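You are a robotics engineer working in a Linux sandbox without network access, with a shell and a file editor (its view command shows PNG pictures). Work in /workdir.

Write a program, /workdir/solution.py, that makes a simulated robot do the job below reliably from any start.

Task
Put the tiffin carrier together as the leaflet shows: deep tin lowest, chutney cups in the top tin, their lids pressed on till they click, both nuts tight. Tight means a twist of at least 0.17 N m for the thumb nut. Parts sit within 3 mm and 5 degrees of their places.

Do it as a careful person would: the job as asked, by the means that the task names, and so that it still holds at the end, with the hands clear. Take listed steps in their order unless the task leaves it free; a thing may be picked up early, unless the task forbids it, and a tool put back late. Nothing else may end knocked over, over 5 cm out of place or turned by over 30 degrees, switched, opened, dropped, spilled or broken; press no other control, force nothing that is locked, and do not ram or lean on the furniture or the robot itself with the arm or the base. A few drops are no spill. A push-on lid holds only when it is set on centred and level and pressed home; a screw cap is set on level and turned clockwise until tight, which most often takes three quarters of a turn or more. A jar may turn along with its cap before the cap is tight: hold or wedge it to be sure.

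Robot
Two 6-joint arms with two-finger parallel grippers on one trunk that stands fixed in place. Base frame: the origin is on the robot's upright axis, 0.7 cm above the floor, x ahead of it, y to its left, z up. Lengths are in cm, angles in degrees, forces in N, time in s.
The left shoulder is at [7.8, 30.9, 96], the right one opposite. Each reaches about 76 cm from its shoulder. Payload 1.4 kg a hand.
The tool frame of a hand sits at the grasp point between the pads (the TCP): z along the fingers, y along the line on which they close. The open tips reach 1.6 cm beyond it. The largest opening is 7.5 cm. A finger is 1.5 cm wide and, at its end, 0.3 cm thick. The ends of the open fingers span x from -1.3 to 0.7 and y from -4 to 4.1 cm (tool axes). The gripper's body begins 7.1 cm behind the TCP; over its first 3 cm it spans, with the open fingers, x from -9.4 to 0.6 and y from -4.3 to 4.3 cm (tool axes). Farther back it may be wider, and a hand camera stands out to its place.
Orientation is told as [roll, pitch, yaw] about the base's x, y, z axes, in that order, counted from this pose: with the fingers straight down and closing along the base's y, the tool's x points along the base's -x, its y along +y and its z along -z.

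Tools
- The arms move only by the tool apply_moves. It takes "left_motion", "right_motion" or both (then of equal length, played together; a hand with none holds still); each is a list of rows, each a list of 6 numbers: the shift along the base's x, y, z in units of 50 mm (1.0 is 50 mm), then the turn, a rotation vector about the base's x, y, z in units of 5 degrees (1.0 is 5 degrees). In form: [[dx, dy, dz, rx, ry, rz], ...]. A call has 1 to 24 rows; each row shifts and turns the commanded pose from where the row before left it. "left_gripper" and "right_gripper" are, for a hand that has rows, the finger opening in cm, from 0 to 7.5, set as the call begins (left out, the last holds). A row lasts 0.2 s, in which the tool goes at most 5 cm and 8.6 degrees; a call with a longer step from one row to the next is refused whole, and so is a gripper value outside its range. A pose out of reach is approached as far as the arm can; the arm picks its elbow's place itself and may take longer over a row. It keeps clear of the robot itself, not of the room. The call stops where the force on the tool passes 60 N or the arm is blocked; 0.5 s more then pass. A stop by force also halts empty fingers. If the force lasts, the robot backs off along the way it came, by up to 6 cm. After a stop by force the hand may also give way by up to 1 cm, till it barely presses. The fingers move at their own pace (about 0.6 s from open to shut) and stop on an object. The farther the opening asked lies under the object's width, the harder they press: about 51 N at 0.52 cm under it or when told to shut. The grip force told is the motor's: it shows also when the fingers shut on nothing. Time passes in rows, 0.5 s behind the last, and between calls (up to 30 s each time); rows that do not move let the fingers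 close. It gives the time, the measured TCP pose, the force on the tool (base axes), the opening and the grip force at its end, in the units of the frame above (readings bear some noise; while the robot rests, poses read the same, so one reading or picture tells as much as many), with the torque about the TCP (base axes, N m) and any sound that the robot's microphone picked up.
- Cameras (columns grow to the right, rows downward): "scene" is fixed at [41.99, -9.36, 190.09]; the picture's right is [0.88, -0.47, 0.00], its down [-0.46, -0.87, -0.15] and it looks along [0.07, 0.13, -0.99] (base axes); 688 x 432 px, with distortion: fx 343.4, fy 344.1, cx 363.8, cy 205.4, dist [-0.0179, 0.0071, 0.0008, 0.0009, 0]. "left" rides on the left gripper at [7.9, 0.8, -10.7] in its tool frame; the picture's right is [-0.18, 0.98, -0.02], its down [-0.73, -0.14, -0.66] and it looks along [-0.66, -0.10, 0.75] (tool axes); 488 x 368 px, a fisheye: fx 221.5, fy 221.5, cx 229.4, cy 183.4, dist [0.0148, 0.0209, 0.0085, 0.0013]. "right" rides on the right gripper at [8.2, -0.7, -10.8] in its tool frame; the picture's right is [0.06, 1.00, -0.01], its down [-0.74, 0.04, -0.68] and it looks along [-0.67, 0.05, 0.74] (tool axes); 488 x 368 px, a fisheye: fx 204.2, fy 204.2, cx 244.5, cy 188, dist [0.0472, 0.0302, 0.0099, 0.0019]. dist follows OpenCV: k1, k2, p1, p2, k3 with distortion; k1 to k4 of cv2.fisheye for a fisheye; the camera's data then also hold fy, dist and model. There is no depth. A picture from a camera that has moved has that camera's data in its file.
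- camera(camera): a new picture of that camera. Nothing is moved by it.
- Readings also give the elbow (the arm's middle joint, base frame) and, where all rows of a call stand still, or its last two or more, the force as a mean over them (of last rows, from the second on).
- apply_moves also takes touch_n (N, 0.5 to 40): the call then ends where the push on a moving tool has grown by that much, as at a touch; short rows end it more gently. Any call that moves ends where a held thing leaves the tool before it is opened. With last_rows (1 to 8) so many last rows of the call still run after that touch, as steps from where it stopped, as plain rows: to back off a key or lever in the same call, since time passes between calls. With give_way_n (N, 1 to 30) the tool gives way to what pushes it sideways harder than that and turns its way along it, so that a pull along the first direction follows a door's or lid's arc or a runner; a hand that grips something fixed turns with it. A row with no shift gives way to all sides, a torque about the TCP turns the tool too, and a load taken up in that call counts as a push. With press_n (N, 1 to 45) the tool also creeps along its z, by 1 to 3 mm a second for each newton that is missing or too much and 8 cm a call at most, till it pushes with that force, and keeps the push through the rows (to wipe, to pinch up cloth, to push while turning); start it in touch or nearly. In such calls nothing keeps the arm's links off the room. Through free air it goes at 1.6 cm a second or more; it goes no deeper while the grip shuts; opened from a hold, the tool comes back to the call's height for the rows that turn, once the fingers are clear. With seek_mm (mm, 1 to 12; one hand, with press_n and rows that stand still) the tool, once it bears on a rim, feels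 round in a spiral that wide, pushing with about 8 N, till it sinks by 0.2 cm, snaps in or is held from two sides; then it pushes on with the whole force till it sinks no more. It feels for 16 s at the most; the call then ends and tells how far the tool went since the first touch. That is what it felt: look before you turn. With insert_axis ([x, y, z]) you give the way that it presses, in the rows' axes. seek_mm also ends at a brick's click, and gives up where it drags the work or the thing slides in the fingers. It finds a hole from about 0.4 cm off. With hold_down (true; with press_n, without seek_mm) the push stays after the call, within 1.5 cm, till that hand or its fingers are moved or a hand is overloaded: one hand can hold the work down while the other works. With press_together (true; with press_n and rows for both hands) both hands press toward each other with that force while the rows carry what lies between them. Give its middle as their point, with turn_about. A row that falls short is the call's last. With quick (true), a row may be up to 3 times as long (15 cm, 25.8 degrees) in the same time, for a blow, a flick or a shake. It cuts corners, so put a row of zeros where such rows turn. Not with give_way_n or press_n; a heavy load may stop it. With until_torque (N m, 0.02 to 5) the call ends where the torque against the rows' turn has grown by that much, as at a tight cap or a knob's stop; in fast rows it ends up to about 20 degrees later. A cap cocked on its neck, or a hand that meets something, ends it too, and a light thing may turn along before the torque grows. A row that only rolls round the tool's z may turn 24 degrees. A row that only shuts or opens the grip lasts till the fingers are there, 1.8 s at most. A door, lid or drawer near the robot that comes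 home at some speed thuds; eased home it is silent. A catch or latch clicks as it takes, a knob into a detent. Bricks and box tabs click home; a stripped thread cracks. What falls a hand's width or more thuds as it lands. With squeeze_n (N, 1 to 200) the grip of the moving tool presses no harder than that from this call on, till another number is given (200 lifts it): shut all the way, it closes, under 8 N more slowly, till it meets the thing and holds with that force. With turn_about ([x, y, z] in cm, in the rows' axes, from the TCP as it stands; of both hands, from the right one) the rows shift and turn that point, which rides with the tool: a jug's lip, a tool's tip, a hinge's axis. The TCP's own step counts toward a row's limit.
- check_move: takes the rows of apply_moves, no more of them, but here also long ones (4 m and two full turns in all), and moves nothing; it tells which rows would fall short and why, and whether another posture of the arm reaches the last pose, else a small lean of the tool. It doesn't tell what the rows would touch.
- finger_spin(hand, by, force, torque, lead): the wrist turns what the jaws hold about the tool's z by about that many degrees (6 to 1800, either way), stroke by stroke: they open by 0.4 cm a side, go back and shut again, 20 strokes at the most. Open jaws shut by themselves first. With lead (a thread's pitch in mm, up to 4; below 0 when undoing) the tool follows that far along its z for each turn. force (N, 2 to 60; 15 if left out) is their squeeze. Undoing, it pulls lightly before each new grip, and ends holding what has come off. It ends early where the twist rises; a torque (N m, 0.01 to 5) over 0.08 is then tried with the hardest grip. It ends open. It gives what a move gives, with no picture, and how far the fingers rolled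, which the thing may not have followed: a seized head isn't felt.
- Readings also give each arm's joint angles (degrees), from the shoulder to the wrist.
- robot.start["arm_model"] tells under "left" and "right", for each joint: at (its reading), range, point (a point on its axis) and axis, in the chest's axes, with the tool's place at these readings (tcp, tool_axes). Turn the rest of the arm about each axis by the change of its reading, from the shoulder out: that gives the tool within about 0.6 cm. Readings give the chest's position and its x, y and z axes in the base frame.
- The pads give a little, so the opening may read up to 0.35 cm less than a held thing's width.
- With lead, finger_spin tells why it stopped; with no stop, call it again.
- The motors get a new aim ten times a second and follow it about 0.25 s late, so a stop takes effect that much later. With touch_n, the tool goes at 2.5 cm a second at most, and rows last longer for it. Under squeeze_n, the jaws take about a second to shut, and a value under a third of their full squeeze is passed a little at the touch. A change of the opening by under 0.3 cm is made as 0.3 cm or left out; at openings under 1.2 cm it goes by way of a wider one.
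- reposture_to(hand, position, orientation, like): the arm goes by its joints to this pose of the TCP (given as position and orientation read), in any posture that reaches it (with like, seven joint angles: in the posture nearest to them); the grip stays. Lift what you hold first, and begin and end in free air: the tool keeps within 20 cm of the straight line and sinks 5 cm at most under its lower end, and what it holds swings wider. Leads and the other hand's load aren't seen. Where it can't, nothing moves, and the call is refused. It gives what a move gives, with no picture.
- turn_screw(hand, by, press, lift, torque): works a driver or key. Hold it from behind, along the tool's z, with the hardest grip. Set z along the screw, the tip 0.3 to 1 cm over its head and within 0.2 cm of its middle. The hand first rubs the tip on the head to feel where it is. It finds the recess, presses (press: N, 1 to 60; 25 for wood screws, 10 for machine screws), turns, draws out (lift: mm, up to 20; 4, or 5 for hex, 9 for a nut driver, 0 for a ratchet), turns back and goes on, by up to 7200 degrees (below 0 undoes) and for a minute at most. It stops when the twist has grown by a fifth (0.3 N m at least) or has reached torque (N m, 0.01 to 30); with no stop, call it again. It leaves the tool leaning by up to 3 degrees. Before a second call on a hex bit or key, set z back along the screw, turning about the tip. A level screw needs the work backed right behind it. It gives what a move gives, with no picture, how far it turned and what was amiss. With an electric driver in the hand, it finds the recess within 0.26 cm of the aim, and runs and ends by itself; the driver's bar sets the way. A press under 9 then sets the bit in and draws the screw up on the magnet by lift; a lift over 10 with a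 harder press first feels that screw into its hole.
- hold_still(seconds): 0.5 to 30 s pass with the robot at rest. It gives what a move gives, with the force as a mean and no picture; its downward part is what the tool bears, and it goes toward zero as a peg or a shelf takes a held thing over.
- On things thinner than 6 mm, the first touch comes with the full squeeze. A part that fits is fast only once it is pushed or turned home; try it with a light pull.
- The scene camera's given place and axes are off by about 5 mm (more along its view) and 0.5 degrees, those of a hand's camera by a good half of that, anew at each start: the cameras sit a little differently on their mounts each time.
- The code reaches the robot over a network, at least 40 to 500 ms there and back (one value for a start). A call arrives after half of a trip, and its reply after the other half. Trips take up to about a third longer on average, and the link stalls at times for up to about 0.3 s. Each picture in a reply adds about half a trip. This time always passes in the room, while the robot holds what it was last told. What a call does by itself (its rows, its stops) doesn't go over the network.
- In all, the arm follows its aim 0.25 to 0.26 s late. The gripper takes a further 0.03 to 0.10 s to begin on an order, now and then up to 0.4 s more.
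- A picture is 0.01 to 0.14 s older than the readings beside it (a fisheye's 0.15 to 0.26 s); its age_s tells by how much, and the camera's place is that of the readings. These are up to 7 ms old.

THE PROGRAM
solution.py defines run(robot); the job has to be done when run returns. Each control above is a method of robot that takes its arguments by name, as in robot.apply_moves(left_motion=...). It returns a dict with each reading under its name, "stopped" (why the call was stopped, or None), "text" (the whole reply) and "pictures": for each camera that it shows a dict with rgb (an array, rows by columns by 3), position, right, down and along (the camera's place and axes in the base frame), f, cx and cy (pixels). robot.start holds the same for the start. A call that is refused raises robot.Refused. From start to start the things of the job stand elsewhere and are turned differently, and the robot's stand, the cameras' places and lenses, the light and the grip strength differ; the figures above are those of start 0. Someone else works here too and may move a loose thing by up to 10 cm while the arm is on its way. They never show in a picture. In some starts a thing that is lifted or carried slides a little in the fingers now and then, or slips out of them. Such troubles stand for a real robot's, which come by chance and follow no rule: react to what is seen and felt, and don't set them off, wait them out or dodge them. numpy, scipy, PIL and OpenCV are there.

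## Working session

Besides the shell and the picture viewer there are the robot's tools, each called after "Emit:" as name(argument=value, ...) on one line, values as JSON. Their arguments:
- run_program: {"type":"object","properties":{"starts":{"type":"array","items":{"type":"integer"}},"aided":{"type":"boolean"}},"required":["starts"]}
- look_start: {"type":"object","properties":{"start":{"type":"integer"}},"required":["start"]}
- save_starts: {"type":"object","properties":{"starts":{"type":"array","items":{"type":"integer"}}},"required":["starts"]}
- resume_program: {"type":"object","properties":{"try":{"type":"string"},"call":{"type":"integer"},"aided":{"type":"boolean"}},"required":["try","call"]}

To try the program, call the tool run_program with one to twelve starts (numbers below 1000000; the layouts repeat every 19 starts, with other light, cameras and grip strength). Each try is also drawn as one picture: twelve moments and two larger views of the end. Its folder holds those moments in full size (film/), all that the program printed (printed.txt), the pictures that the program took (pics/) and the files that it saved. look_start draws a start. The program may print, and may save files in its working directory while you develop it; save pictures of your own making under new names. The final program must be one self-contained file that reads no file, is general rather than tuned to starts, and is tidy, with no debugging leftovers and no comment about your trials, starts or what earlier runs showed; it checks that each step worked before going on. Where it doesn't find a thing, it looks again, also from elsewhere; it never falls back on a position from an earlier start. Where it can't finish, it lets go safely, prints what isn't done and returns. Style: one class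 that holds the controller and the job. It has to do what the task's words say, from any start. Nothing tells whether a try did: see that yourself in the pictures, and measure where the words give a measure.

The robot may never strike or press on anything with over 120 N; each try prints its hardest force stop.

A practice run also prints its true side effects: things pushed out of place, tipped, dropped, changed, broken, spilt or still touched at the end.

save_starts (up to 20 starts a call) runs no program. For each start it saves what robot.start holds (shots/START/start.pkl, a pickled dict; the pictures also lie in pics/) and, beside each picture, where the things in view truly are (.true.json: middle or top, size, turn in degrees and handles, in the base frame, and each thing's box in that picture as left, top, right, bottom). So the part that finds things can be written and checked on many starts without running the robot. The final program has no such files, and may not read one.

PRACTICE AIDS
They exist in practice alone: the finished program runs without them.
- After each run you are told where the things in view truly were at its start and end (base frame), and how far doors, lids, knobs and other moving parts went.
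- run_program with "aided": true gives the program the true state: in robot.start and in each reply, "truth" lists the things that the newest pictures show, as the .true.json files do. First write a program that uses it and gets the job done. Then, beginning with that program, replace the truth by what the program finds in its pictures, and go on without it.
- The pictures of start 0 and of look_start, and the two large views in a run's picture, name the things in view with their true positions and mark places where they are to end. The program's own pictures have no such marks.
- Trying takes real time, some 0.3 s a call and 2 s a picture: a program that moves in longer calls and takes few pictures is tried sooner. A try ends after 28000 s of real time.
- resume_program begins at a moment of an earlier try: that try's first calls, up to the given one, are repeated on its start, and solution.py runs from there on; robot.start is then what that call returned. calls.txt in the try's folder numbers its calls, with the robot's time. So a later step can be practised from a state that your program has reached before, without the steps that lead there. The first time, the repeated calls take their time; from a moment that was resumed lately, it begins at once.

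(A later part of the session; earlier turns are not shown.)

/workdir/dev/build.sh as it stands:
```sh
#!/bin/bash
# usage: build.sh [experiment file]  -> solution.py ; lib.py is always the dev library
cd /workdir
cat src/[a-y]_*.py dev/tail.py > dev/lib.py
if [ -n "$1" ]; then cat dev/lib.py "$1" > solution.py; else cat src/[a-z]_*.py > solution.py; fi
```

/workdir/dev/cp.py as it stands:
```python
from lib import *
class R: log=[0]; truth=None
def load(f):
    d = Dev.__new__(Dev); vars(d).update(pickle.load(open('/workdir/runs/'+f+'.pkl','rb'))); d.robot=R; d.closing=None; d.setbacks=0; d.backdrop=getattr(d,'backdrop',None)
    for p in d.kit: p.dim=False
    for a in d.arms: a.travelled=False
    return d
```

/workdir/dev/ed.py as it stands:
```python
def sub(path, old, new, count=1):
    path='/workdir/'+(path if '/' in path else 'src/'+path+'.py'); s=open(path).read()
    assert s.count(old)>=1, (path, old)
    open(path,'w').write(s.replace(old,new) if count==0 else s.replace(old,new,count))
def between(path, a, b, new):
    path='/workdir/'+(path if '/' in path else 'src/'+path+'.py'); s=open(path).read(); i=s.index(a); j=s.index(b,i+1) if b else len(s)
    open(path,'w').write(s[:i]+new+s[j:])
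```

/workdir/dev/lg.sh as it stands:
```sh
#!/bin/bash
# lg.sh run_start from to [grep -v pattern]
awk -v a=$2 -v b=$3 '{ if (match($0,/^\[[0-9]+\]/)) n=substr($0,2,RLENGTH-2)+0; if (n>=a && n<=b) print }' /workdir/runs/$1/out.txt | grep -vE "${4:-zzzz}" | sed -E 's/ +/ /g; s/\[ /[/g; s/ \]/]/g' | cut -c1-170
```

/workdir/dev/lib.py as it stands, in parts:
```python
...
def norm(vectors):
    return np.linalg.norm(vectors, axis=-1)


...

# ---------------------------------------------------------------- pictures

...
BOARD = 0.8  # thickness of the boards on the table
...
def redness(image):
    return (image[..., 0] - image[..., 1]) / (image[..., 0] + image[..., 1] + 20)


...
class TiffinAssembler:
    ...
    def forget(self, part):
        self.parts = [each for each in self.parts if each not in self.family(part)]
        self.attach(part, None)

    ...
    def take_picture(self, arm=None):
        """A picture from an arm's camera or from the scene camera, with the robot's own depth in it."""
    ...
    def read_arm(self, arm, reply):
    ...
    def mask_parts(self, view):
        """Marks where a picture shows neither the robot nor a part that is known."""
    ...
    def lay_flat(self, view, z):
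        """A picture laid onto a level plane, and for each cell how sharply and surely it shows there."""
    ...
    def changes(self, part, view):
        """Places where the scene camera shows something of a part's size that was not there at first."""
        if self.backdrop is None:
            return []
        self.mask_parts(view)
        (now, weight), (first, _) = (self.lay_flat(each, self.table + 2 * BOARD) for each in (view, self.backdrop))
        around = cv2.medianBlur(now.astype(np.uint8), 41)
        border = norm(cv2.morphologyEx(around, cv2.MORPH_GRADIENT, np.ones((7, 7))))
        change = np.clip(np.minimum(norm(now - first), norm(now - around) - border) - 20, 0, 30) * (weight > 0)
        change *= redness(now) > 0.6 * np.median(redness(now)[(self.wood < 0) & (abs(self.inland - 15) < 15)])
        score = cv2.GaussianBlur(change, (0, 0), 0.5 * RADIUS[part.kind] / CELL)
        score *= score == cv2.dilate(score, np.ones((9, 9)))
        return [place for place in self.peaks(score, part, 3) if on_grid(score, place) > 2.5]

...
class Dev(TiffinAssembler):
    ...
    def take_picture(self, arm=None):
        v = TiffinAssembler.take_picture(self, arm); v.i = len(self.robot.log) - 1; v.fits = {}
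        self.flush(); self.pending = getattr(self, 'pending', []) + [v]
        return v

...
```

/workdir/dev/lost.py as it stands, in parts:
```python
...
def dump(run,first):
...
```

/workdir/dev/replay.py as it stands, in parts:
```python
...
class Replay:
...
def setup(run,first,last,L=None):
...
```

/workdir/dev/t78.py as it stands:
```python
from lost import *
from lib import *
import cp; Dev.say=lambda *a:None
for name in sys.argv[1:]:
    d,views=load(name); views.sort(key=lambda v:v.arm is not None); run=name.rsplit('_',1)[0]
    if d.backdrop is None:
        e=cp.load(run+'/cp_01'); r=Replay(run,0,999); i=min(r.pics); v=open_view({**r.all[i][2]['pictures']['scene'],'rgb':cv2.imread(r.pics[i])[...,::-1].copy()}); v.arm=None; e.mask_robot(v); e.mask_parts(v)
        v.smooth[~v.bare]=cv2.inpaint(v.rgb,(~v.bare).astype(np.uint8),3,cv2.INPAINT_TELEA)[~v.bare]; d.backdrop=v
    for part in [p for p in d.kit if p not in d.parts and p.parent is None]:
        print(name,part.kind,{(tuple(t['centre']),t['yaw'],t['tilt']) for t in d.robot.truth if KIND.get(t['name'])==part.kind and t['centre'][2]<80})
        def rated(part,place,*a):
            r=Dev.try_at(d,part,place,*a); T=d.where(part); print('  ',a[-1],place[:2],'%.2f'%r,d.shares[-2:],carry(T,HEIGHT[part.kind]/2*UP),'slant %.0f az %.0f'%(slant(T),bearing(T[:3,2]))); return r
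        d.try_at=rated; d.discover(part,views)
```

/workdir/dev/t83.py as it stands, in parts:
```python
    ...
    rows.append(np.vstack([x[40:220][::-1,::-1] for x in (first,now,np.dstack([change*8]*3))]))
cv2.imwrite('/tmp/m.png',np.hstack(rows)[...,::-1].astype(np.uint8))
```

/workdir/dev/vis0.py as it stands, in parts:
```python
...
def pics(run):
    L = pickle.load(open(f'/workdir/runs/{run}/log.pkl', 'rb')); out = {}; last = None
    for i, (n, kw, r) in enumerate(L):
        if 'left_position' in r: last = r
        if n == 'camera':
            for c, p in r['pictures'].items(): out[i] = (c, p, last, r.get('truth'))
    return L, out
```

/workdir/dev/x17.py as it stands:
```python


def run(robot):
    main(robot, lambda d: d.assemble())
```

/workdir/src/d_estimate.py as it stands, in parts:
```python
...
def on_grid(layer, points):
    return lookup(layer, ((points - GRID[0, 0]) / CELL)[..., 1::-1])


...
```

```bash
cd /workdir/dev; rm -f /tmp/m.png; grep -E "TOPPLE|topple|Setback|handle  .*true \[|FIND|shut|discover handle" ../runs/035_start105/out.txt | tr -s ' ' | cut -c1-100 | sed 's/^\[[0-9]*\] discover handle False/nf/' | uniq -c | tail -22; cat > t84.py <<'EOF'
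from lost import *
import lost, lib035, cp
from lib import *
run='035_start105'; L,d=setup(run,37,200); d.robot=Replay(run,71,200); L.Dev.say=lambda *a:None; h=d.kit[5]; d.forget(h)
r=d.robot; views=[]
while len(r.log)<=107:
    n,kw,rep=r.all[len(r.log)]
    if n!='camera':
        r.log.append(r.all[len(r.log)])
        for x in d.arms: d.read_arm(x,rep)
    else: d.rested=True; views.append(d.take_picture(getattr(d,kw['camera'],None)))
view=views[0]; d.mask_parts(view); print({(tuple(t['centre']),t['yaw'],t['tilt']) for t in r.all[view.i][2]['truth'] if 'handle' in t['name']})
(now, weight), (first, _) = (d.lay_flat(each, d.table + 2 * BOARD) for each in (view, d.backdrop))
around = cv2.medianBlur(now.astype(np.uint8), 41)
border = norm(cv2.morphologyEx(around, cv2.MORPH_GRADIENT, np.ones((7, 7))))
change = np.clip(np.minimum(norm(now - first), norm(now - around) - border) - 20, 0, 30) * (weight > 0)
c2=change*(redness(now) > 0.6 * np.median(redness(now)[(d.wood < 0) & (abs(d.inland - 15) < 15)]))
print([cv2.GaussianBlur(c,(0,0),15.7).max() for c in (change,c2)], d.changes(h,view))
cv2.imwrite('/tmp/m.png',cv2.resize(np.hstack([x[70:200,100:270][::-1,::-1] for x in (first,now,np.dstack([change*8,c2*8,c2*8]))])[...,::-1].astype(np.uint8),None,fx=2,fy=2))
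for a in d.arms: a.surfaces={}
state={k:v for k,v in vars(d).items() if k not in('robot','pending')}
vs=[(v.i,r.pics[v.i],list(r.log[v.i][2]['pictures'].values())[0],v.arm,getattr(v,'angles',0),getattr(v,'reading',0),v.depth.astype('float16')) for v in views]
pickle.dump((state,vs,r.all[view.i][2]['truth']),open(f'/workdir/lost/{run}_107.pkl','wb'))
EOF
python t84.py
```

```text
      1 Setback: not found: handle
      1 [685] handle true [48.4, -43.3, 74.8] -59.0 94 err [-0.43 -0.54 2.72] yaw 1.5 tilt 71.0
      1 [714] shut 0.15 53.9
      1 [746] handle true [46.8, -44.4, 76.3] 147.0 0 err [-0.01 0.03 -0.09] yaw -0.2 tilt 0.8
      1 [746] TOPPLE
      1 [774] shut 1.25 54.5
      1 [827] shut 1.25 54.0
      1 [830] topple failed ValueError('high <= 0')
      3 nf
      1 Setback: not found: handle
      3 nf
      1 Setback: not found: handle
      3 nf
      1 Setback: not found: handle
      3 nf
      1 Setback: not found: handle
      3 nf
      1 Setback: not found: handle
      3 nf
      1 Setback: not found: handle
      1 [1467] handle true [47.5, -44.8, 76.3] 120.0 0 err [-0.18 0.38 0.45] yaw -0.4 tilt 1.8
      1 [1470] handle true [47.5, -44.8, 76.3] 120.0 0 err [-0.18 0.38 0.45] yaw -0.4 tilt 1.8
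{((48.4, -43.3, 74.8), -59.0, 94)}
[np.float64(7.502807826379606), np.float64(2.1913398068372723)] []
```

View /tmp/m.png

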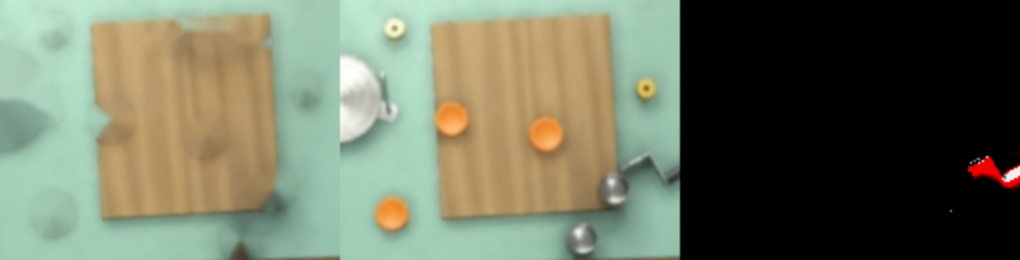

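```bash
cd /workdir/dev; rm -f /tmp/m.png; bash lg.sh 035_start105 800 890 "plan\|follow cup\|follow nut\|tin\|lid" | cut -c1-130 | head -24; cat > e.py <<'EOF'
from ed import *
between('g_survey','''        change = np.clip(np.minimum(norm(now - first)''','''        score = cv2.GaussianBlur(change''','''        table = np.median(now[(self.wood < 0) & (abs(self.inland - 15) < 15)], 0)
        change = np.clip(np.min([norm(now - first), norm(now - around) - border, norm(now - table)], 0) - 20, 0, 30) * (weight > 0)
''')
sub('g_survey','on_grid(score, place) > 2.5','on_grid(score, place) > 1.5')
EOF
python e.py; bash build.sh dev/x17.py; python t78.py 033_start101_1144 033_start108_1249 035_start105_107 2>&1 | grep -E "^03|True|\] 0\.[4-9]|Error" | cut -c1-130; grep -o "ov_08[0-9]*" <(ls ../runs/035_start105) | tr '\n' ' '
```

```text
[801] follow handle 0.33/206 0.39/206 0.50/198 moved [0.32 0.41 -0.13] [4.5 -7.8 2.8] 
[801] plan handle 5 right cost 2.5 tilt 43 0.0s
[804] follow handle 0.28/202 0.39/203 0.38/205 moved [0. 0. 0.] [0. 0. 0.] 
[811] lower -0.05 of 0.00 in 7 calls miss [0.03 -0.1] lag [0.23 -0.26 0.23]
[813] follow handle 0.28/270 0.31/274 0.47/272 moved [-0.16 0.13 -0.46] [2.4 7.2 2.2] 
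[820] lower 0.03 of 0.00 in 7 calls miss [-0.05 -0.11] lag [-0.05 -0.31 0.14]
[826] lower 0.04 of 0.00 in 6 calls miss [0.02 -0.09] lag [0.21 -0.34 0.24]
[827] shut 1.25 54.0
[830] follow handle 0.39/243 0.44/245 0.45/238 0.45/241 moved [-0. -0. 0.] [-0. -0. -0.] 
[830] topple failed ValueError('high <= 0')
[833] follow handle 0.35/249 0.55/220 0.52/255 0.54/252 moved [0. -0. 0.] [-0. -0. 0.] 
[848] lower -0.39 of 1.50 in 15 calls miss [0.57 -0.32] lag [1.19 -0.61 1.3]
[853] follow handle 0.48/292 0.50/290 0.33/286 moved [0. 0. 0.] [0. 0. 0.] 
[855] STEP 5 survey [] t=1330
[889] follow frame 0.74/2166 moved [0.01 0.04 -0.] [0. -0. -0.] 
[889] follow top tin 0.66/1873 0.66/1866 moved [-0.03 -0.01 0.01] [-0.4 0. 0.1] 
[889] follow tiffin lid 0.71/1262 0.71/1262 moved [-0.02 -0.01 0.02] [-0.2 0. 0.1] 
[889] follow deep tin 0.70/1235 0.69/1229 moved [0.02 0.04 -0.01] [0.1 0.4 0.1] 
[889] follow shallow tin 0.67/1277 0.66/1278 moved [0.01 0.01 0.02] [-0.2 0.3 0.] 
[889] follow cup lid 0.89/261 moved [0.04 0.04 0.01] [-0. 0.1 0.] 
[889] follow cup lid 0.86/282 moved [0.02 0.1 0.01] [-0.1 -0.1 -0.] 
[889] follow cup lid 0.81/319 moved [0.01 0.07 0.01] [-0.1 -0.1 0.] 
[889] follow cup 0.77/296 moved [0.04 0. 0.01] [-0.1 0.2 -0.] 
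[889] follow cup 0.67/271 0.67/269 moved [0.01 0.06 -0.02] [-0.2 0. -0.] 
033_start101_1144 cup {((49.6, 26.7, 75.4), 37.0, 0)}
   True [49.75 27.5 ] 0.56 ['0.56/151', '0.60/49'] [49.47 27.   75.12] slant 3 az -108
   True [40.75 53.  ] 0.06 ['0.30/35', '0.23/49'] [40.36 52.15 74.54] slant 108 az 175
   True [36.5 32.5] 0.22 ['0.55/79', '0.17/11'] [36.28 32.79 74.01] slant 104 az -180
   False [49.5 27. ] 0.55 ['0.55/154', '0.60/49'] [49.45 26.97 75.12] slant 2 az -103
033_start108_1249 handle {((48.8, -25.1, 75.0), 75.0, 94)}
   True [ 48.25 -24.75] 0.54 ['0.54/383', '0.59/286'] [ 49.03 -25.38  74.67] slant 100 az 165
035_start105_107 handle {((48.4, -43.3, 74.8), -59.0, 94)}
   True [ 48.25 -44.75] 0.62 ['0.62/374', '0.58/146'] [ 48.46 -43.04  74.66] slant 96 az -149
ov_0801 ov_0804 ov_0813 ov_0830 ov_0833 ov_0853 ov_0857 ov_0860 ov_0863 ov_0866 ov_0869 ov_0872 ov_0876 ov_0879 ov_0882 ov_0885 ov_0888 ov_0891 ov_0894 ov_0897 
```

```bash
cd /workdir; ls; wc -l src/*; ls runs | tail -30; cat dev/t84.py; cat dev/t78.py
```

```text
cases
cases2
dev
lost
pics
runs
shots
solution.py
src
start0
surveys
v
   191 src/a_math.py
   275 src/b_shapes.py
   176 src/c_vision.py
   379 src/d_estimate.py
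   268 src/e_motion.py
    68 src/f_grasp.py
   237 src/g_survey.py
   315 src/h_handle.py
    47 src/i_press.py
   148 src/j_screw.py
   115 src/k_job.py
     4 src/z_run.py
  2223 total
030_start75
031_start70
032_start77
032_start78
032_start79
032_start80
032_start81
032_start83
032_start85
032_start88
032_start90
032_start91
033_start100
033_start101
033_start103
033_start104
033_start105
033_start106
033_start108
033_start110
033_start111
033_start112
033_start95
034_start100
034_start101
034_start105
034_start108
035_start100
035_start101
035_start105
from lost import *
import lost, lib035, cp
from lib import *
run='035_start105'; L,d=setup(run,37,200); d.robot=Replay(run,71,200); L.Dev.say=lambda *a:None; h=d.kit[5]; d.forget(h)
r=d.robot; views=[]
while len(r.log)<=107:
    n,kw,rep=r.all[len(r.log)]
    if n!='camera':
        r.log.append(r.all[len(r.log)])
        for x in d.arms: d.read_arm(x,rep)
    else: d.rested=True; views.append(d.take_picture(getattr(d,kw['camera'],None)))
view=views[0]; d.mask_parts(view); print({(tuple(t['centre']),t['yaw'],t['tilt']) for t in r.all[view.i][2]['truth'] if 'handle' in t['name']})
(now, weight), (first, _) = (d.lay_flat(each, d.table + 2 * BOARD) for each in (view, d.backdrop))
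around = cv2.medianBlur(now.astype(np.uint8), 41)
border = norm(cv2.morphologyEx(around, cv2.MORPH_GRADIENT, np.ones((7, 7))))
change = np.clip(np.minimum(norm(now - first), norm(now - around) - border) - 20, 0, 30) * (weight > 0)
c2=change*(redness(now) > 0.6 * np.median(redness(now)[(d.wood < 0) & (abs(d.inland - 15) < 15)]))
print([cv2.GaussianBlur(c,(0,0),15.7).max() for c in (change,c2)], d.changes(h,view))
cv2.imwrite('/tmp/m.png',cv2.resize(np.hstack([x[70:200,100:270][::-1,::-1] for x in (first,now,np.dstack([change*8,c2*8,c2*8]))])[...,::-1].astype(np.uint8),None,fx=2,fy=2))
for a in d.arms: a.surfaces={}
state={k:v for k,v in vars(d).items() if k not in('robot','pending')}
vs=[(v.i,r.pics[v.i],list(r.log[v.i][2]['pictures'].values())[0],v.arm,getattr(v,'angles',0),getattr(v,'reading',0),v.depth.astype('float16')) for v in views]
pickle.dump((state,vs,r.all[view.i][2]['truth']),open(f'/workdir/lost/{run}_107.pkl','wb'))
from lost import *
from lib import *
import cp; Dev.say=lambda *a:None
for name in sys.argv[1:]:
    d,views=load(name); views.sort(key=lambda v:v.arm is not None); run=name.rsplit('_',1)[0]
    if d.backdrop is None:
        e=cp.load(run+'/cp_01'); r=Replay(run,0,999); i=min(r.pics); v=open_view({**r.all[i][2]['pictures']['scene'],'rgb':cv2.imread(r.pics[i])[...,::-1].copy()}); v.arm=None; e.mask_robot(v); e.mask_parts(v)
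        v.smooth[~v.bare]=cv2.inpaint(v.rgb,(~v.bare).astype(np.uint8),3,cv2.INPAINT_TELEA)[~v.bare]; d.backdrop=v
    for part in [p for p in d.kit if p not in d.parts and p.parent is None]:
        print(name,part.kind,{(tuple(t['centre']),t['yaw'],t['tilt']) for t in d.robot.truth if KIND.get(t['name'])==part.kind and t['centre'][2]<80})
        def rated(part,place,*a):
            r=Dev.try_at(d,part,place,*a); T=d.where(part); print('  ',a[-1],place[:2],'%.2f'%r,d.shares[-2:],carry(T,HEIGHT[part.kind]/2*UP),'slant %.0f az %.0f'%(slant(T),bearing(T[:3,2]))); return r
        d.try_at=rated; d.discover(part,views)
```

```bash
cd /workdir; cat src/g_survey.py
```

```text
    # ------------------------------------------------------------ finding the parts

    def mask_parts(self, view):
        """Marks where a picture shows neither the robot nor a part that is known."""
        to_camera, covered = inverse(self.locate_camera(view)[0]), np.zeros(view.lit.shape, np.uint8)
        for part in self.parts:
            frame = to_camera @ self.where(part)
            for piece in SKINS[part.kind]:
                cover(view, covered, carry(frame, self.scale * piece))
        view.bare = view.lit & np.isinf(view.depth) & (cv2.dilate(covered, np.ones((5, 5))) == 0)

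    def lay_flat(self, view, z):
        """A picture laid onto a level plane, and for each cell how sharply and surely it shows there."""
        camera, slope = self.locate_camera(view)
        points = carry(inverse(camera), GRID + z * UP).astype(np.float32)
        pixels = project(view, points)
        sure = view.arm is None
        if view.arm and self.parts:
            frame, frame_slope = self.locate(self.parts[0])
            slope = adjoint(inverse(frame))[:2] @ (slope - frame_slope)
            sure = 1 / (1 + np.trace(slope @ self.covariance @ slope.T) / 0.6 ** 2) ** 2
        seen = lookup(view.bare, pixels) & (points[..., 2] > 0)
        return sample(view.smooth, pixels), sure * seen * (view.focal[0] / norm(points)) ** 2

    def map_ground(self, views):
        """Tells the boards from the bare table by their redder colour, and finds the table's front edge."""
        offsets = (GRID - self.where(self.frame)[:3, 3]) * [1, 1, 0]
        middle, sums = norm((offsets - [4, 0, 0]) * [2, 1, 0]) < 38, 0
        for view in views:
            self.mask_parts(view)
            flat, weight = self.lay_flat(view, self.table + BOARD / 2)
            red = redness(flat)
            if np.count_nonzero(weight[middle]) > 0.3 * middle.sum():
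                low, high = np.percentile(red[middle & (weight > 0)], [20, 93])
                sums = sums + np.dstack([weight * np.clip(4 * (red - low) / (high - low + 0.01) - 2, -1, 1), weight])
        sums = sums + 0.02 * cv2.GaussianBlur(sums, (0, 0), 10)
        self.wood = sums[..., 0] / (sums[..., 1] + 1e-4)
        bare = (cv2.dilate(self.wood, np.ones((3, 3))) < -0.5) & (norm(offsets) < 45)
        patches = cv2.connectedComponents(bare.astype(np.uint8))[1]
        ways = heading(np.arange(-30, 30, 0.5))
        edges = np.percentile(offsets[patches == np.bincount(patches[bare]).argmax()][::5] @ ways.T, 0.3, axis=0)
        self.inland = offsets @ ways[edges.argmax()] - edges.max()

    def peaks(self, score, part, count):
        """The places for a part, on the table and within reach, that score highest."""
        reached = np.min([norm((GRID - arm.foot)[..., :2]) for arm in self.arms], 0) < REACH
        score, places = score * reached * (self.inland > -1), []
        for _ in range(count):
            place = GRID[np.unravel_index(score.argmax(), score.shape)]
            places.append(place + (self.table + BOARD / 2) * UP)
            score[norm(GRID - place) < 2 + RADIUS[part.kind] / 2] = 0
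        return places

    def changes(self, part, view):
        """Places where the scene camera shows something of a part's size that was not there at first."""
        if self.backdrop is None:
            return []
        self.mask_parts(view)
        (now, weight), (first, _) = (self.lay_flat(each, self.table + 2 * BOARD) for each in (view, self.backdrop))
        around = cv2.medianBlur(now.astype(np.uint8), 41)
        border = norm(cv2.morphologyEx(around, cv2.MORPH_GRADIENT, np.ones((7, 7))))
        table = np.median(now[(self.wood < 0) & (abs(self.inland - 15) < 15)], 0)
        change = np.clip(np.min([norm(now - first), norm(now - around) - border, norm(now - table)], 0) - 20, 0, 30) * (weight > 0)
        score = cv2.GaussianBlur(change, (0, 0), 0.5 * RADIUS[part.kind] / CELL)
        score *= score == cv2.dilate(score, np.ones((9, 9)))
        return [place for place in self.peaks(score, part, 3) if on_grid(score, place) > 1.5]

    def hints(self, part, views):
        """Places where the pictures hint at a part that stands upright, the likeliest first."""
        shown = max((each for each in self.family(part) if each is part or each.kind in TINS + ('tiffin lid',)),
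                    key=lambda each: self.where(each)[2, 3])
        edges, votes, weights = bundle(hallmark(shown.kind)), 0, 5
        edges.points *= self.scale
        height = edges.points[0, 2] + (shown is not part) * shown.local[2, 3]
        for view in views:
            self.mask_parts(view)
            flat, weight = self.lay_flat(view, self.table + BOARD / 2 + height)
            score = likeness(flat, edges, range(0, 180, 12) if part.kind == 'handle' else [0])
            if part.kind == 'handle':  # its bar is dark
                light = flat.sum(-1) + 1
                score = score * (1.1 - cv2.GaussianBlur(light, (0, 0), 1.5) / cv2.blur(light, (25, 25)))
            votes, weights = votes + weight * cv2.dilate(score, np.ones((3, 3))), weights + weight
        return self.peaks(cv2.GaussianBlur(votes / weights, (0, 0), 1), part, 8)

    def by_sharpness(self, views, place):
        """The pictures that show a place most sharply, and the other ones."""
        def sharpness(view):
            points = carry(inverse(self.locate_camera(view)[0]), place + 3 * heading(np.arange(0, 360, 45)))
            return np.mean(lookup(view.bare, project(view, points)) * view.focal[0] / norm(points))

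        views = sorted(views, key=sharpness, reverse=True)
        count = 2 + sum(sharpness(view) > 0.6 * sharpness(views[0]) for view in views[2:4])
        return views[:count], views[count:]

    def colour(self, part, points, views):
        """The shares of red, green and blue at these points of a part."""
        colours = [np.ones(3)]
        for view in views:
            frame = inverse(self.locate_camera(view)[0]) @ self.where(part)
            pixels = project(view, carry(frame, self.scale * points))
            seen = lookup(view.bare, pixels) & ~hidden(points, inverse(frame)[:3, 3] / self.scale, SOLIDS[part.kind])
            colours += list(lookup(view.smooth, pixels[seen]) + 8)
        return np.mean(colours / np.sum(colours, 1)[:, None], 0)

    def seats_greenness(self, tin, views):
        """How much greener a tin is where the rings for the cups should be than right across from there."""
        rings = np.vstack([arc(seat + SEAT.top * UP, (SEAT.inner + SEAT.outer) / 2, 0.3)[0] for seat in seat_places()])
        return (self.colour(tin, rings, views) - self.colour(tin, rings * [-1, -1, 1], views))[1]

    def oddness(self, part, views, fallen):
        """How much a part's place and colour speak against it: lids are orange, cups steel, nuts brass, the handle's bar black."""
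        place = self.where(part)
        lowest = carry(place, self.scale * np.vstack(SKINS[part.kind]))[:, 2].min()
        leeway = 0.7 if self.frame in self.parts and part is not self.frame else 2.5
        face = SKINS['handle'][4] if part.kind == 'handle' else arc(HEIGHT[part.kind] * UP, 0.6 * RADIUS[part.kind], 0.3)[0]
        red, green, blue = self.colour(part, face, views)
        tint = {'cup lid': red - green - 0.07, 'cup': green - red + 0.07, 'nut': 2 * green - blue - red - 0.05,
                'handle': 0.2 - 2 * np.ptp([red, green, blue])}.get(part.kind, 0)
        if part.kind == 'top tin':
            tint = 12 * (self.seats_greenness(part, views) - 0.008)
        middle, room = carry(place, [self.scale * HEIGHT[part.kind] / 2 * UP]), min(1.2, 0.4 * HEIGHT[part.kind])
        taken = self.clearance(middle, self.obstacles(self.family(part))) < room or any(
            norm(gap(place, self.where(other))[:3]) < 1.5 for other in self.parts if other.parent is None and other is not part)
        afloat = abs(lowest - self.table - BOARD / 2) - leeway
        poised = min(slant(place) - 53, abs(slant(place) - 90) - 12 if fallen else 180)
        return taken + 2 * max(0, -tint) + 0.4 * max(0, afloat) + 0.02 * max(0, poised)

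    def try_at(self, part, place, views, fallen):
        """Fits a part at a place, however it is turned or leans there, and rates the fit. One that has fallen may lie on its side."""
        family, (sharp, blurred) = self.family(part), self.by_sharpness(views, place)
        if RADIUS[part.kind] > 5:
            guesses = [(level(place, yaw), spreads(1.0, 0.8, 0.15 if part is self.frame else 2, 9), 1)
                       for yaw in range(0, 360 if len(family) > 3 else 180, 20)]
        else:
            guesses = [(level(place), spreads(0.5, 0.5, lean, 0), 1 - lean / 250) for lean in (2, 12)]
            if part.kind == 'nut':
                guesses += [(pose(place + UP, turn(40 * DEG * heading(side))) @ pose(-UP), spreads(0.5, 0.5, 12, 0), 0.9)
                            for side in range(0, 360, 45)]
        if fallen and part.kind in FALLEN:
            lying = pose(FALLEN[part.kind].height * UP, turn([90 * DEG, 0, 0])) @ pose(-HEIGHT[part.kind] / 2 * UP)
            guesses += [(each @ lying, spreads(0.6, 0.6, 8, 3), 0.9) for each in all_round(place, 20)]
        before, fits = self.snapshot(), []
        for frame, deviations, favour in guesses:
            self.put(part, None, frame, deviations)
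            fits.append((favour * self.study(sharp, family, ROUGH)[0], part.local, deviations))
            self.restore(before)
        self.put(part, None, *max(fits, key=lambda each: each[0])[1:])
        if part.kind == 'top tin' and self.seats_greenness(part, sharp) < 0:
            part.local = part.local @ level([0, 0, 0], 180)
        share = self.study(sharp, family, ROUGH)[0]
        self.study(blurred, family, ROUGH)
        return share - self.oddness(part, sharp, fallen)

    def discover(self, part, views):
        """Looks in the pictures, of which the first is the scene camera's, for a part whose place is not known."""
        places = [(place, True) for place in self.changes(part, views[0])] + [(place, False) for place in self.hints(part, views)]
        self.parts += self.family(part)
        before, best, best_rating = self.snapshot(), None, 0.4
        for place, fallen in places:
            self.restore(before)
            rating = self.try_at(part, place, views, fallen)
            if rating > best_rating:
                best, best_rating = self.snapshot(), rating
            if rating > 0.62:
                break
        self.restore(best or before)
        if best is None:
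            self.forget(part)
        else:
            self.table = self.where(self.frame)[2, 3] if self.frame in self.parts else self.where(part)[2, 3] - BOARD

    def discover_all(self, views):
        """Finds the frame, with the help of other large parts if need be, and then the rest."""
        for part in 2 * self.kit[:3]:
            if self.frame not in self.parts and part not in self.parts and part.parent is None:
                self.discover(part, views)
        if self.frame in self.parts:
            if not self.wood.any():
                self.map_ground(views)
            for part in self.kit:
                if part not in self.parts:
                    self.discover(part, views)
            self.study(views, self.parts)

    def overlook(self, arm, x, y, azimuth, tilt, height=24):
        tools = [self.within_reach(arm, hand_pose([x, y, self.table + height + rise], azimuth, tilt)) for rise in (0, 2, 4, 6)]
        obstacles = self.obstacles()
        self.travel(arm, max(tools, key=lambda tool: -1 if tool is None else self.clearance(carry(tool, self.body(arm)), obstacles)))
        return self.take_picture(arm)

    def survey(self):
        """Looks over the whole table, from above and from several places of each hand, until every part is found."""
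        before, known = self.snapshot(), self.parts
        for aside, height in ((0, 24), (5, 22), (-5, 22)):
            self.clear_hands()
            views = [self.take_picture()]
            for arm in self.arms:
                side = -arm.mirror
                views += [self.overlook(arm, x + aside, side * (y + aside), side * azimuth, tilt, height)
                          for x, y, azimuth, tilt in OUTLOOKS]
                self.park(arm)
            self.restore(before)
            self.parts = list(known)
            for view in views[1:]:
                self.fit_fingers(view)
            for part in known:
                doubted = self.setbacks in (2, 4) and part is not self.frame
                if part.parent is None and (doubted or not self.follow(part, views, SLID if part is self.frame else STIRRED[:2])):
                    self.forget(part)
            self.discover_all(views)
            for part in self.kit:
                if part not in self.parts and part.seat is not None and self.frame in self.parts:
                    self.put(part, self.frame, part.seat, STIRRED[1])  # it is not on the table, so look on the carrier
                    self.parts.append(part)
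            if len(self.parts) == len(self.kit):
                self.map_ground(views)
                if self.backdrop is None:
                    self.backdrop = view = views[0]
                    view.smooth[~view.bare] = cv2.inpaint(view.rgb, (~view.bare).astype(np.uint8), 3, cv2.INPAINT_TELEA)[~view.bare]
                return
        raise Trouble('not found: ' + ', '.join(part.kind for part in self.kit if part not in self.parts))

    def find_again(self, part, arm):
        """Looks for a part around the place where it was, and then everywhere."""
        place = self.where(part)[:3, 3]
        radial = bearing(place - arm.foot)
        self.set_fingers(arm, 7.5)
        views = [self.overlook(arm, *(place - 7 * heading(radial + 3 * aside))[:2], radial + aside, 20) for aside in (-20, 20)]
        self.park(arm)
        self.forget(part)
        for view in views:
            self.tie_in(view, self.parts)
        self.discover_all([self.take_picture()] + views)
        if part not in self.parts:
            self.survey()
        part.dim |= norm(self.where(part)[:3, 3] - place) < 0.8  # it has not moved, so it must show poorly
```

```bash
cd /workdir/dev; cat lost.py; cat ol.py | head -60; ls ../lost; ls ../runs/035_start105 | head -40; grep -n "CHECKPOINT\|not found\|Trouble\|TROUBLE" ../runs/035_start105/out.txt | head -20
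```

```text
"""lost.py RUN CALL : dumps the state at the first discover_all at or after CALL (replayed with the run's own code)"""
from replay import *
import numpy as np
def dump(run,first):
    L,d=setup(run,first,first+80); L.Dev.say=lambda *a:None; old=L.Dev.discover_all
    def da(self,views):
        if len(self.robot.log)-1<first: return old(self,views)
        for a in self.arms: a.surfaces={}
        state={k:v for k,v in vars(self).items() if k not in('robot','pending')}
        vs=[(v.i,self.robot.pics[v.i],list(self.robot.log[v.i][2]['pictures'].values())[0],v.arm,getattr(v,'angles',0),getattr(v,'reading',0),v.depth.astype('float16')) for v in views]
        truth=[t for v in views for t in self.robot.log[v.i][2].get('truth',[])]
        pickle.dump((state,vs,truth),open(f'/workdir/lost/{run}_{first}.pkl','wb')); print(run,len(self.robot.log)-1,[p.kind for p in self.kit if p not in self.parts]); raise Done
    L.Dev.discover_all=da
    if first<60:
        import cv2
        for c in ('left','right','scene'): pass
    try: d.assemble()
    except Done: pass
    L.Dev.discover_all=old
def load(name):
    import lib
    class R: log=[0]; truth=None
    state,vs,truth=pickle.load(open(f'/workdir/lost/{name}.pkl','rb'))
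    d=lib.Dev.__new__(lib.Dev); vars(d).update(state); d.robot=R(); d.setbacks=0; d.backdrop=getattr(d,'backdrop',None); d.robot.truth=truth; views=[]
    for i,f,pic,arm,angles,reading,depth in vs:
        v=lib.open_view({**pic,'rgb':cv2.imread(f)[...,::-1].copy()}); v.i,v.arm,v.angles,v.reading,v.depth,v.fits=i,arm,angles,reading,depth.astype(float),{}; views.append(v)
    return d,views
if __name__=='__main__':
    os.makedirs('/workdir/lost',exist_ok=True)
    for a in sys.argv[2:]: dump(sys.argv[1],int(a))
"""open-loop replay: exact replay up to call a, then the present estimator on the recorded looks up to b"""
from replay import *
import lib, numpy as np
from lib import inverse,carry,HEIGHT,norm,KIND
def start(run,a):
    f=f'/tmp/ol_{run}_{a}.pkl'
    if not os.path.exists(f):
        L,d=setup(run,a,a); L.Dev.say=lambda *a:None
        try: d.assemble()
        except Done: pass
        for x in d.arms: x.surfaces={}
        pickle.dump({k:v for k,v in vars(d).items() if k not in('robot','pending')},open(f,'wb'))
    d=lib.Dev.__new__(lib.Dev); vars(d).update(pickle.load(open(f,'rb'))); d.robot=Replay(run,a,99999); d.save_overlays=False
    for x in d.arms: x.travelled=False
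    return d
def looks(d,b):
    r=d.robot
    while len(r.log)<=b:
        n,kw,rep=r.all[len(r.log)]
        if n!='camera':
            r.log.append(r.all[len(r.log)])
            for x in d.arms: d.read_arm(x,rep)
            continue
        i=len(r.log); arms=[]
        while r.all[i][0]=='camera': arms.append(getattr(d,r.all[i][1]['camera'])); i+=1
        d.rested=True; vs=d.look(arms); r.truth=[t for v in vs for t in r.all[v.i][2]['truth']]; yield vs
def err(d,p):
    c=carry(d.where(p),[0,0,HEIGHT[p.kind]*d.scale/2]); ts=[t for t in d.robot.truth if KIND.get(t['name'])==p.kind]
    return c-min(ts,key=lambda t:norm(c-t['centre']))['centre'] if ts else c*np.nan
033_start101_1144.pkl
033_start108_1249.pkl
033_start108_1250.pkl
033_start108_1300.pkl
033_start95_2055.pkl
035_start105_107.pkl
calls.txt
cp_01.pkl
cp_03.pkl
cp_04.pkl
cp_06.pkl
cp_07.pkl
film
film.png
log.pkl
out.txt
ov_0004.jpg
ov_0007.jpg
ov_0010.jpg
ov_0013.jpg
ov_0016.jpg
ov_0019.jpg
ov_0023.jpg
ov_0026.jpg
ov_0029.jpg
ov_0032.jpg
ov_0035.jpg
ov_0042.jpg
ov_0052.jpg
ov_0066.jpg
ov_0075.jpg
ov_0078.jpg
ov_0081.jpg
ov_0084.jpg
ov_0087.jpg
ov_0090.jpg
ov_0094.jpg
ov_0097.jpg
ov_0100.jpg
ov_0103.jpg
ov_0106.jpg
ov_0109.jpg
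ov_0112.jpg
ov_0115.jpg
ov_0118.jpg
ov_0121.jpg
16:[37] CHECKPOINT 01
72:Setback: not found: handle
123:Setback: not found: handle
223:Setback: not found: handle
269:Setback: not found: handle
367:Setback: not found: handle
414:Setback: not found: handle
430:[742] CHECKPOINT 03
432:[745] CHECKPOINT 04
505:Setback: not found: handle
548:Setback: not found: handle
638:Setback: not found: handle
681:Setback: not found: handle
773:Setback: not found: handle
816:Setback: not found: handle
819:[1468] CHECKPOINT 06
821:[1469] CHECKPOINT 07
```

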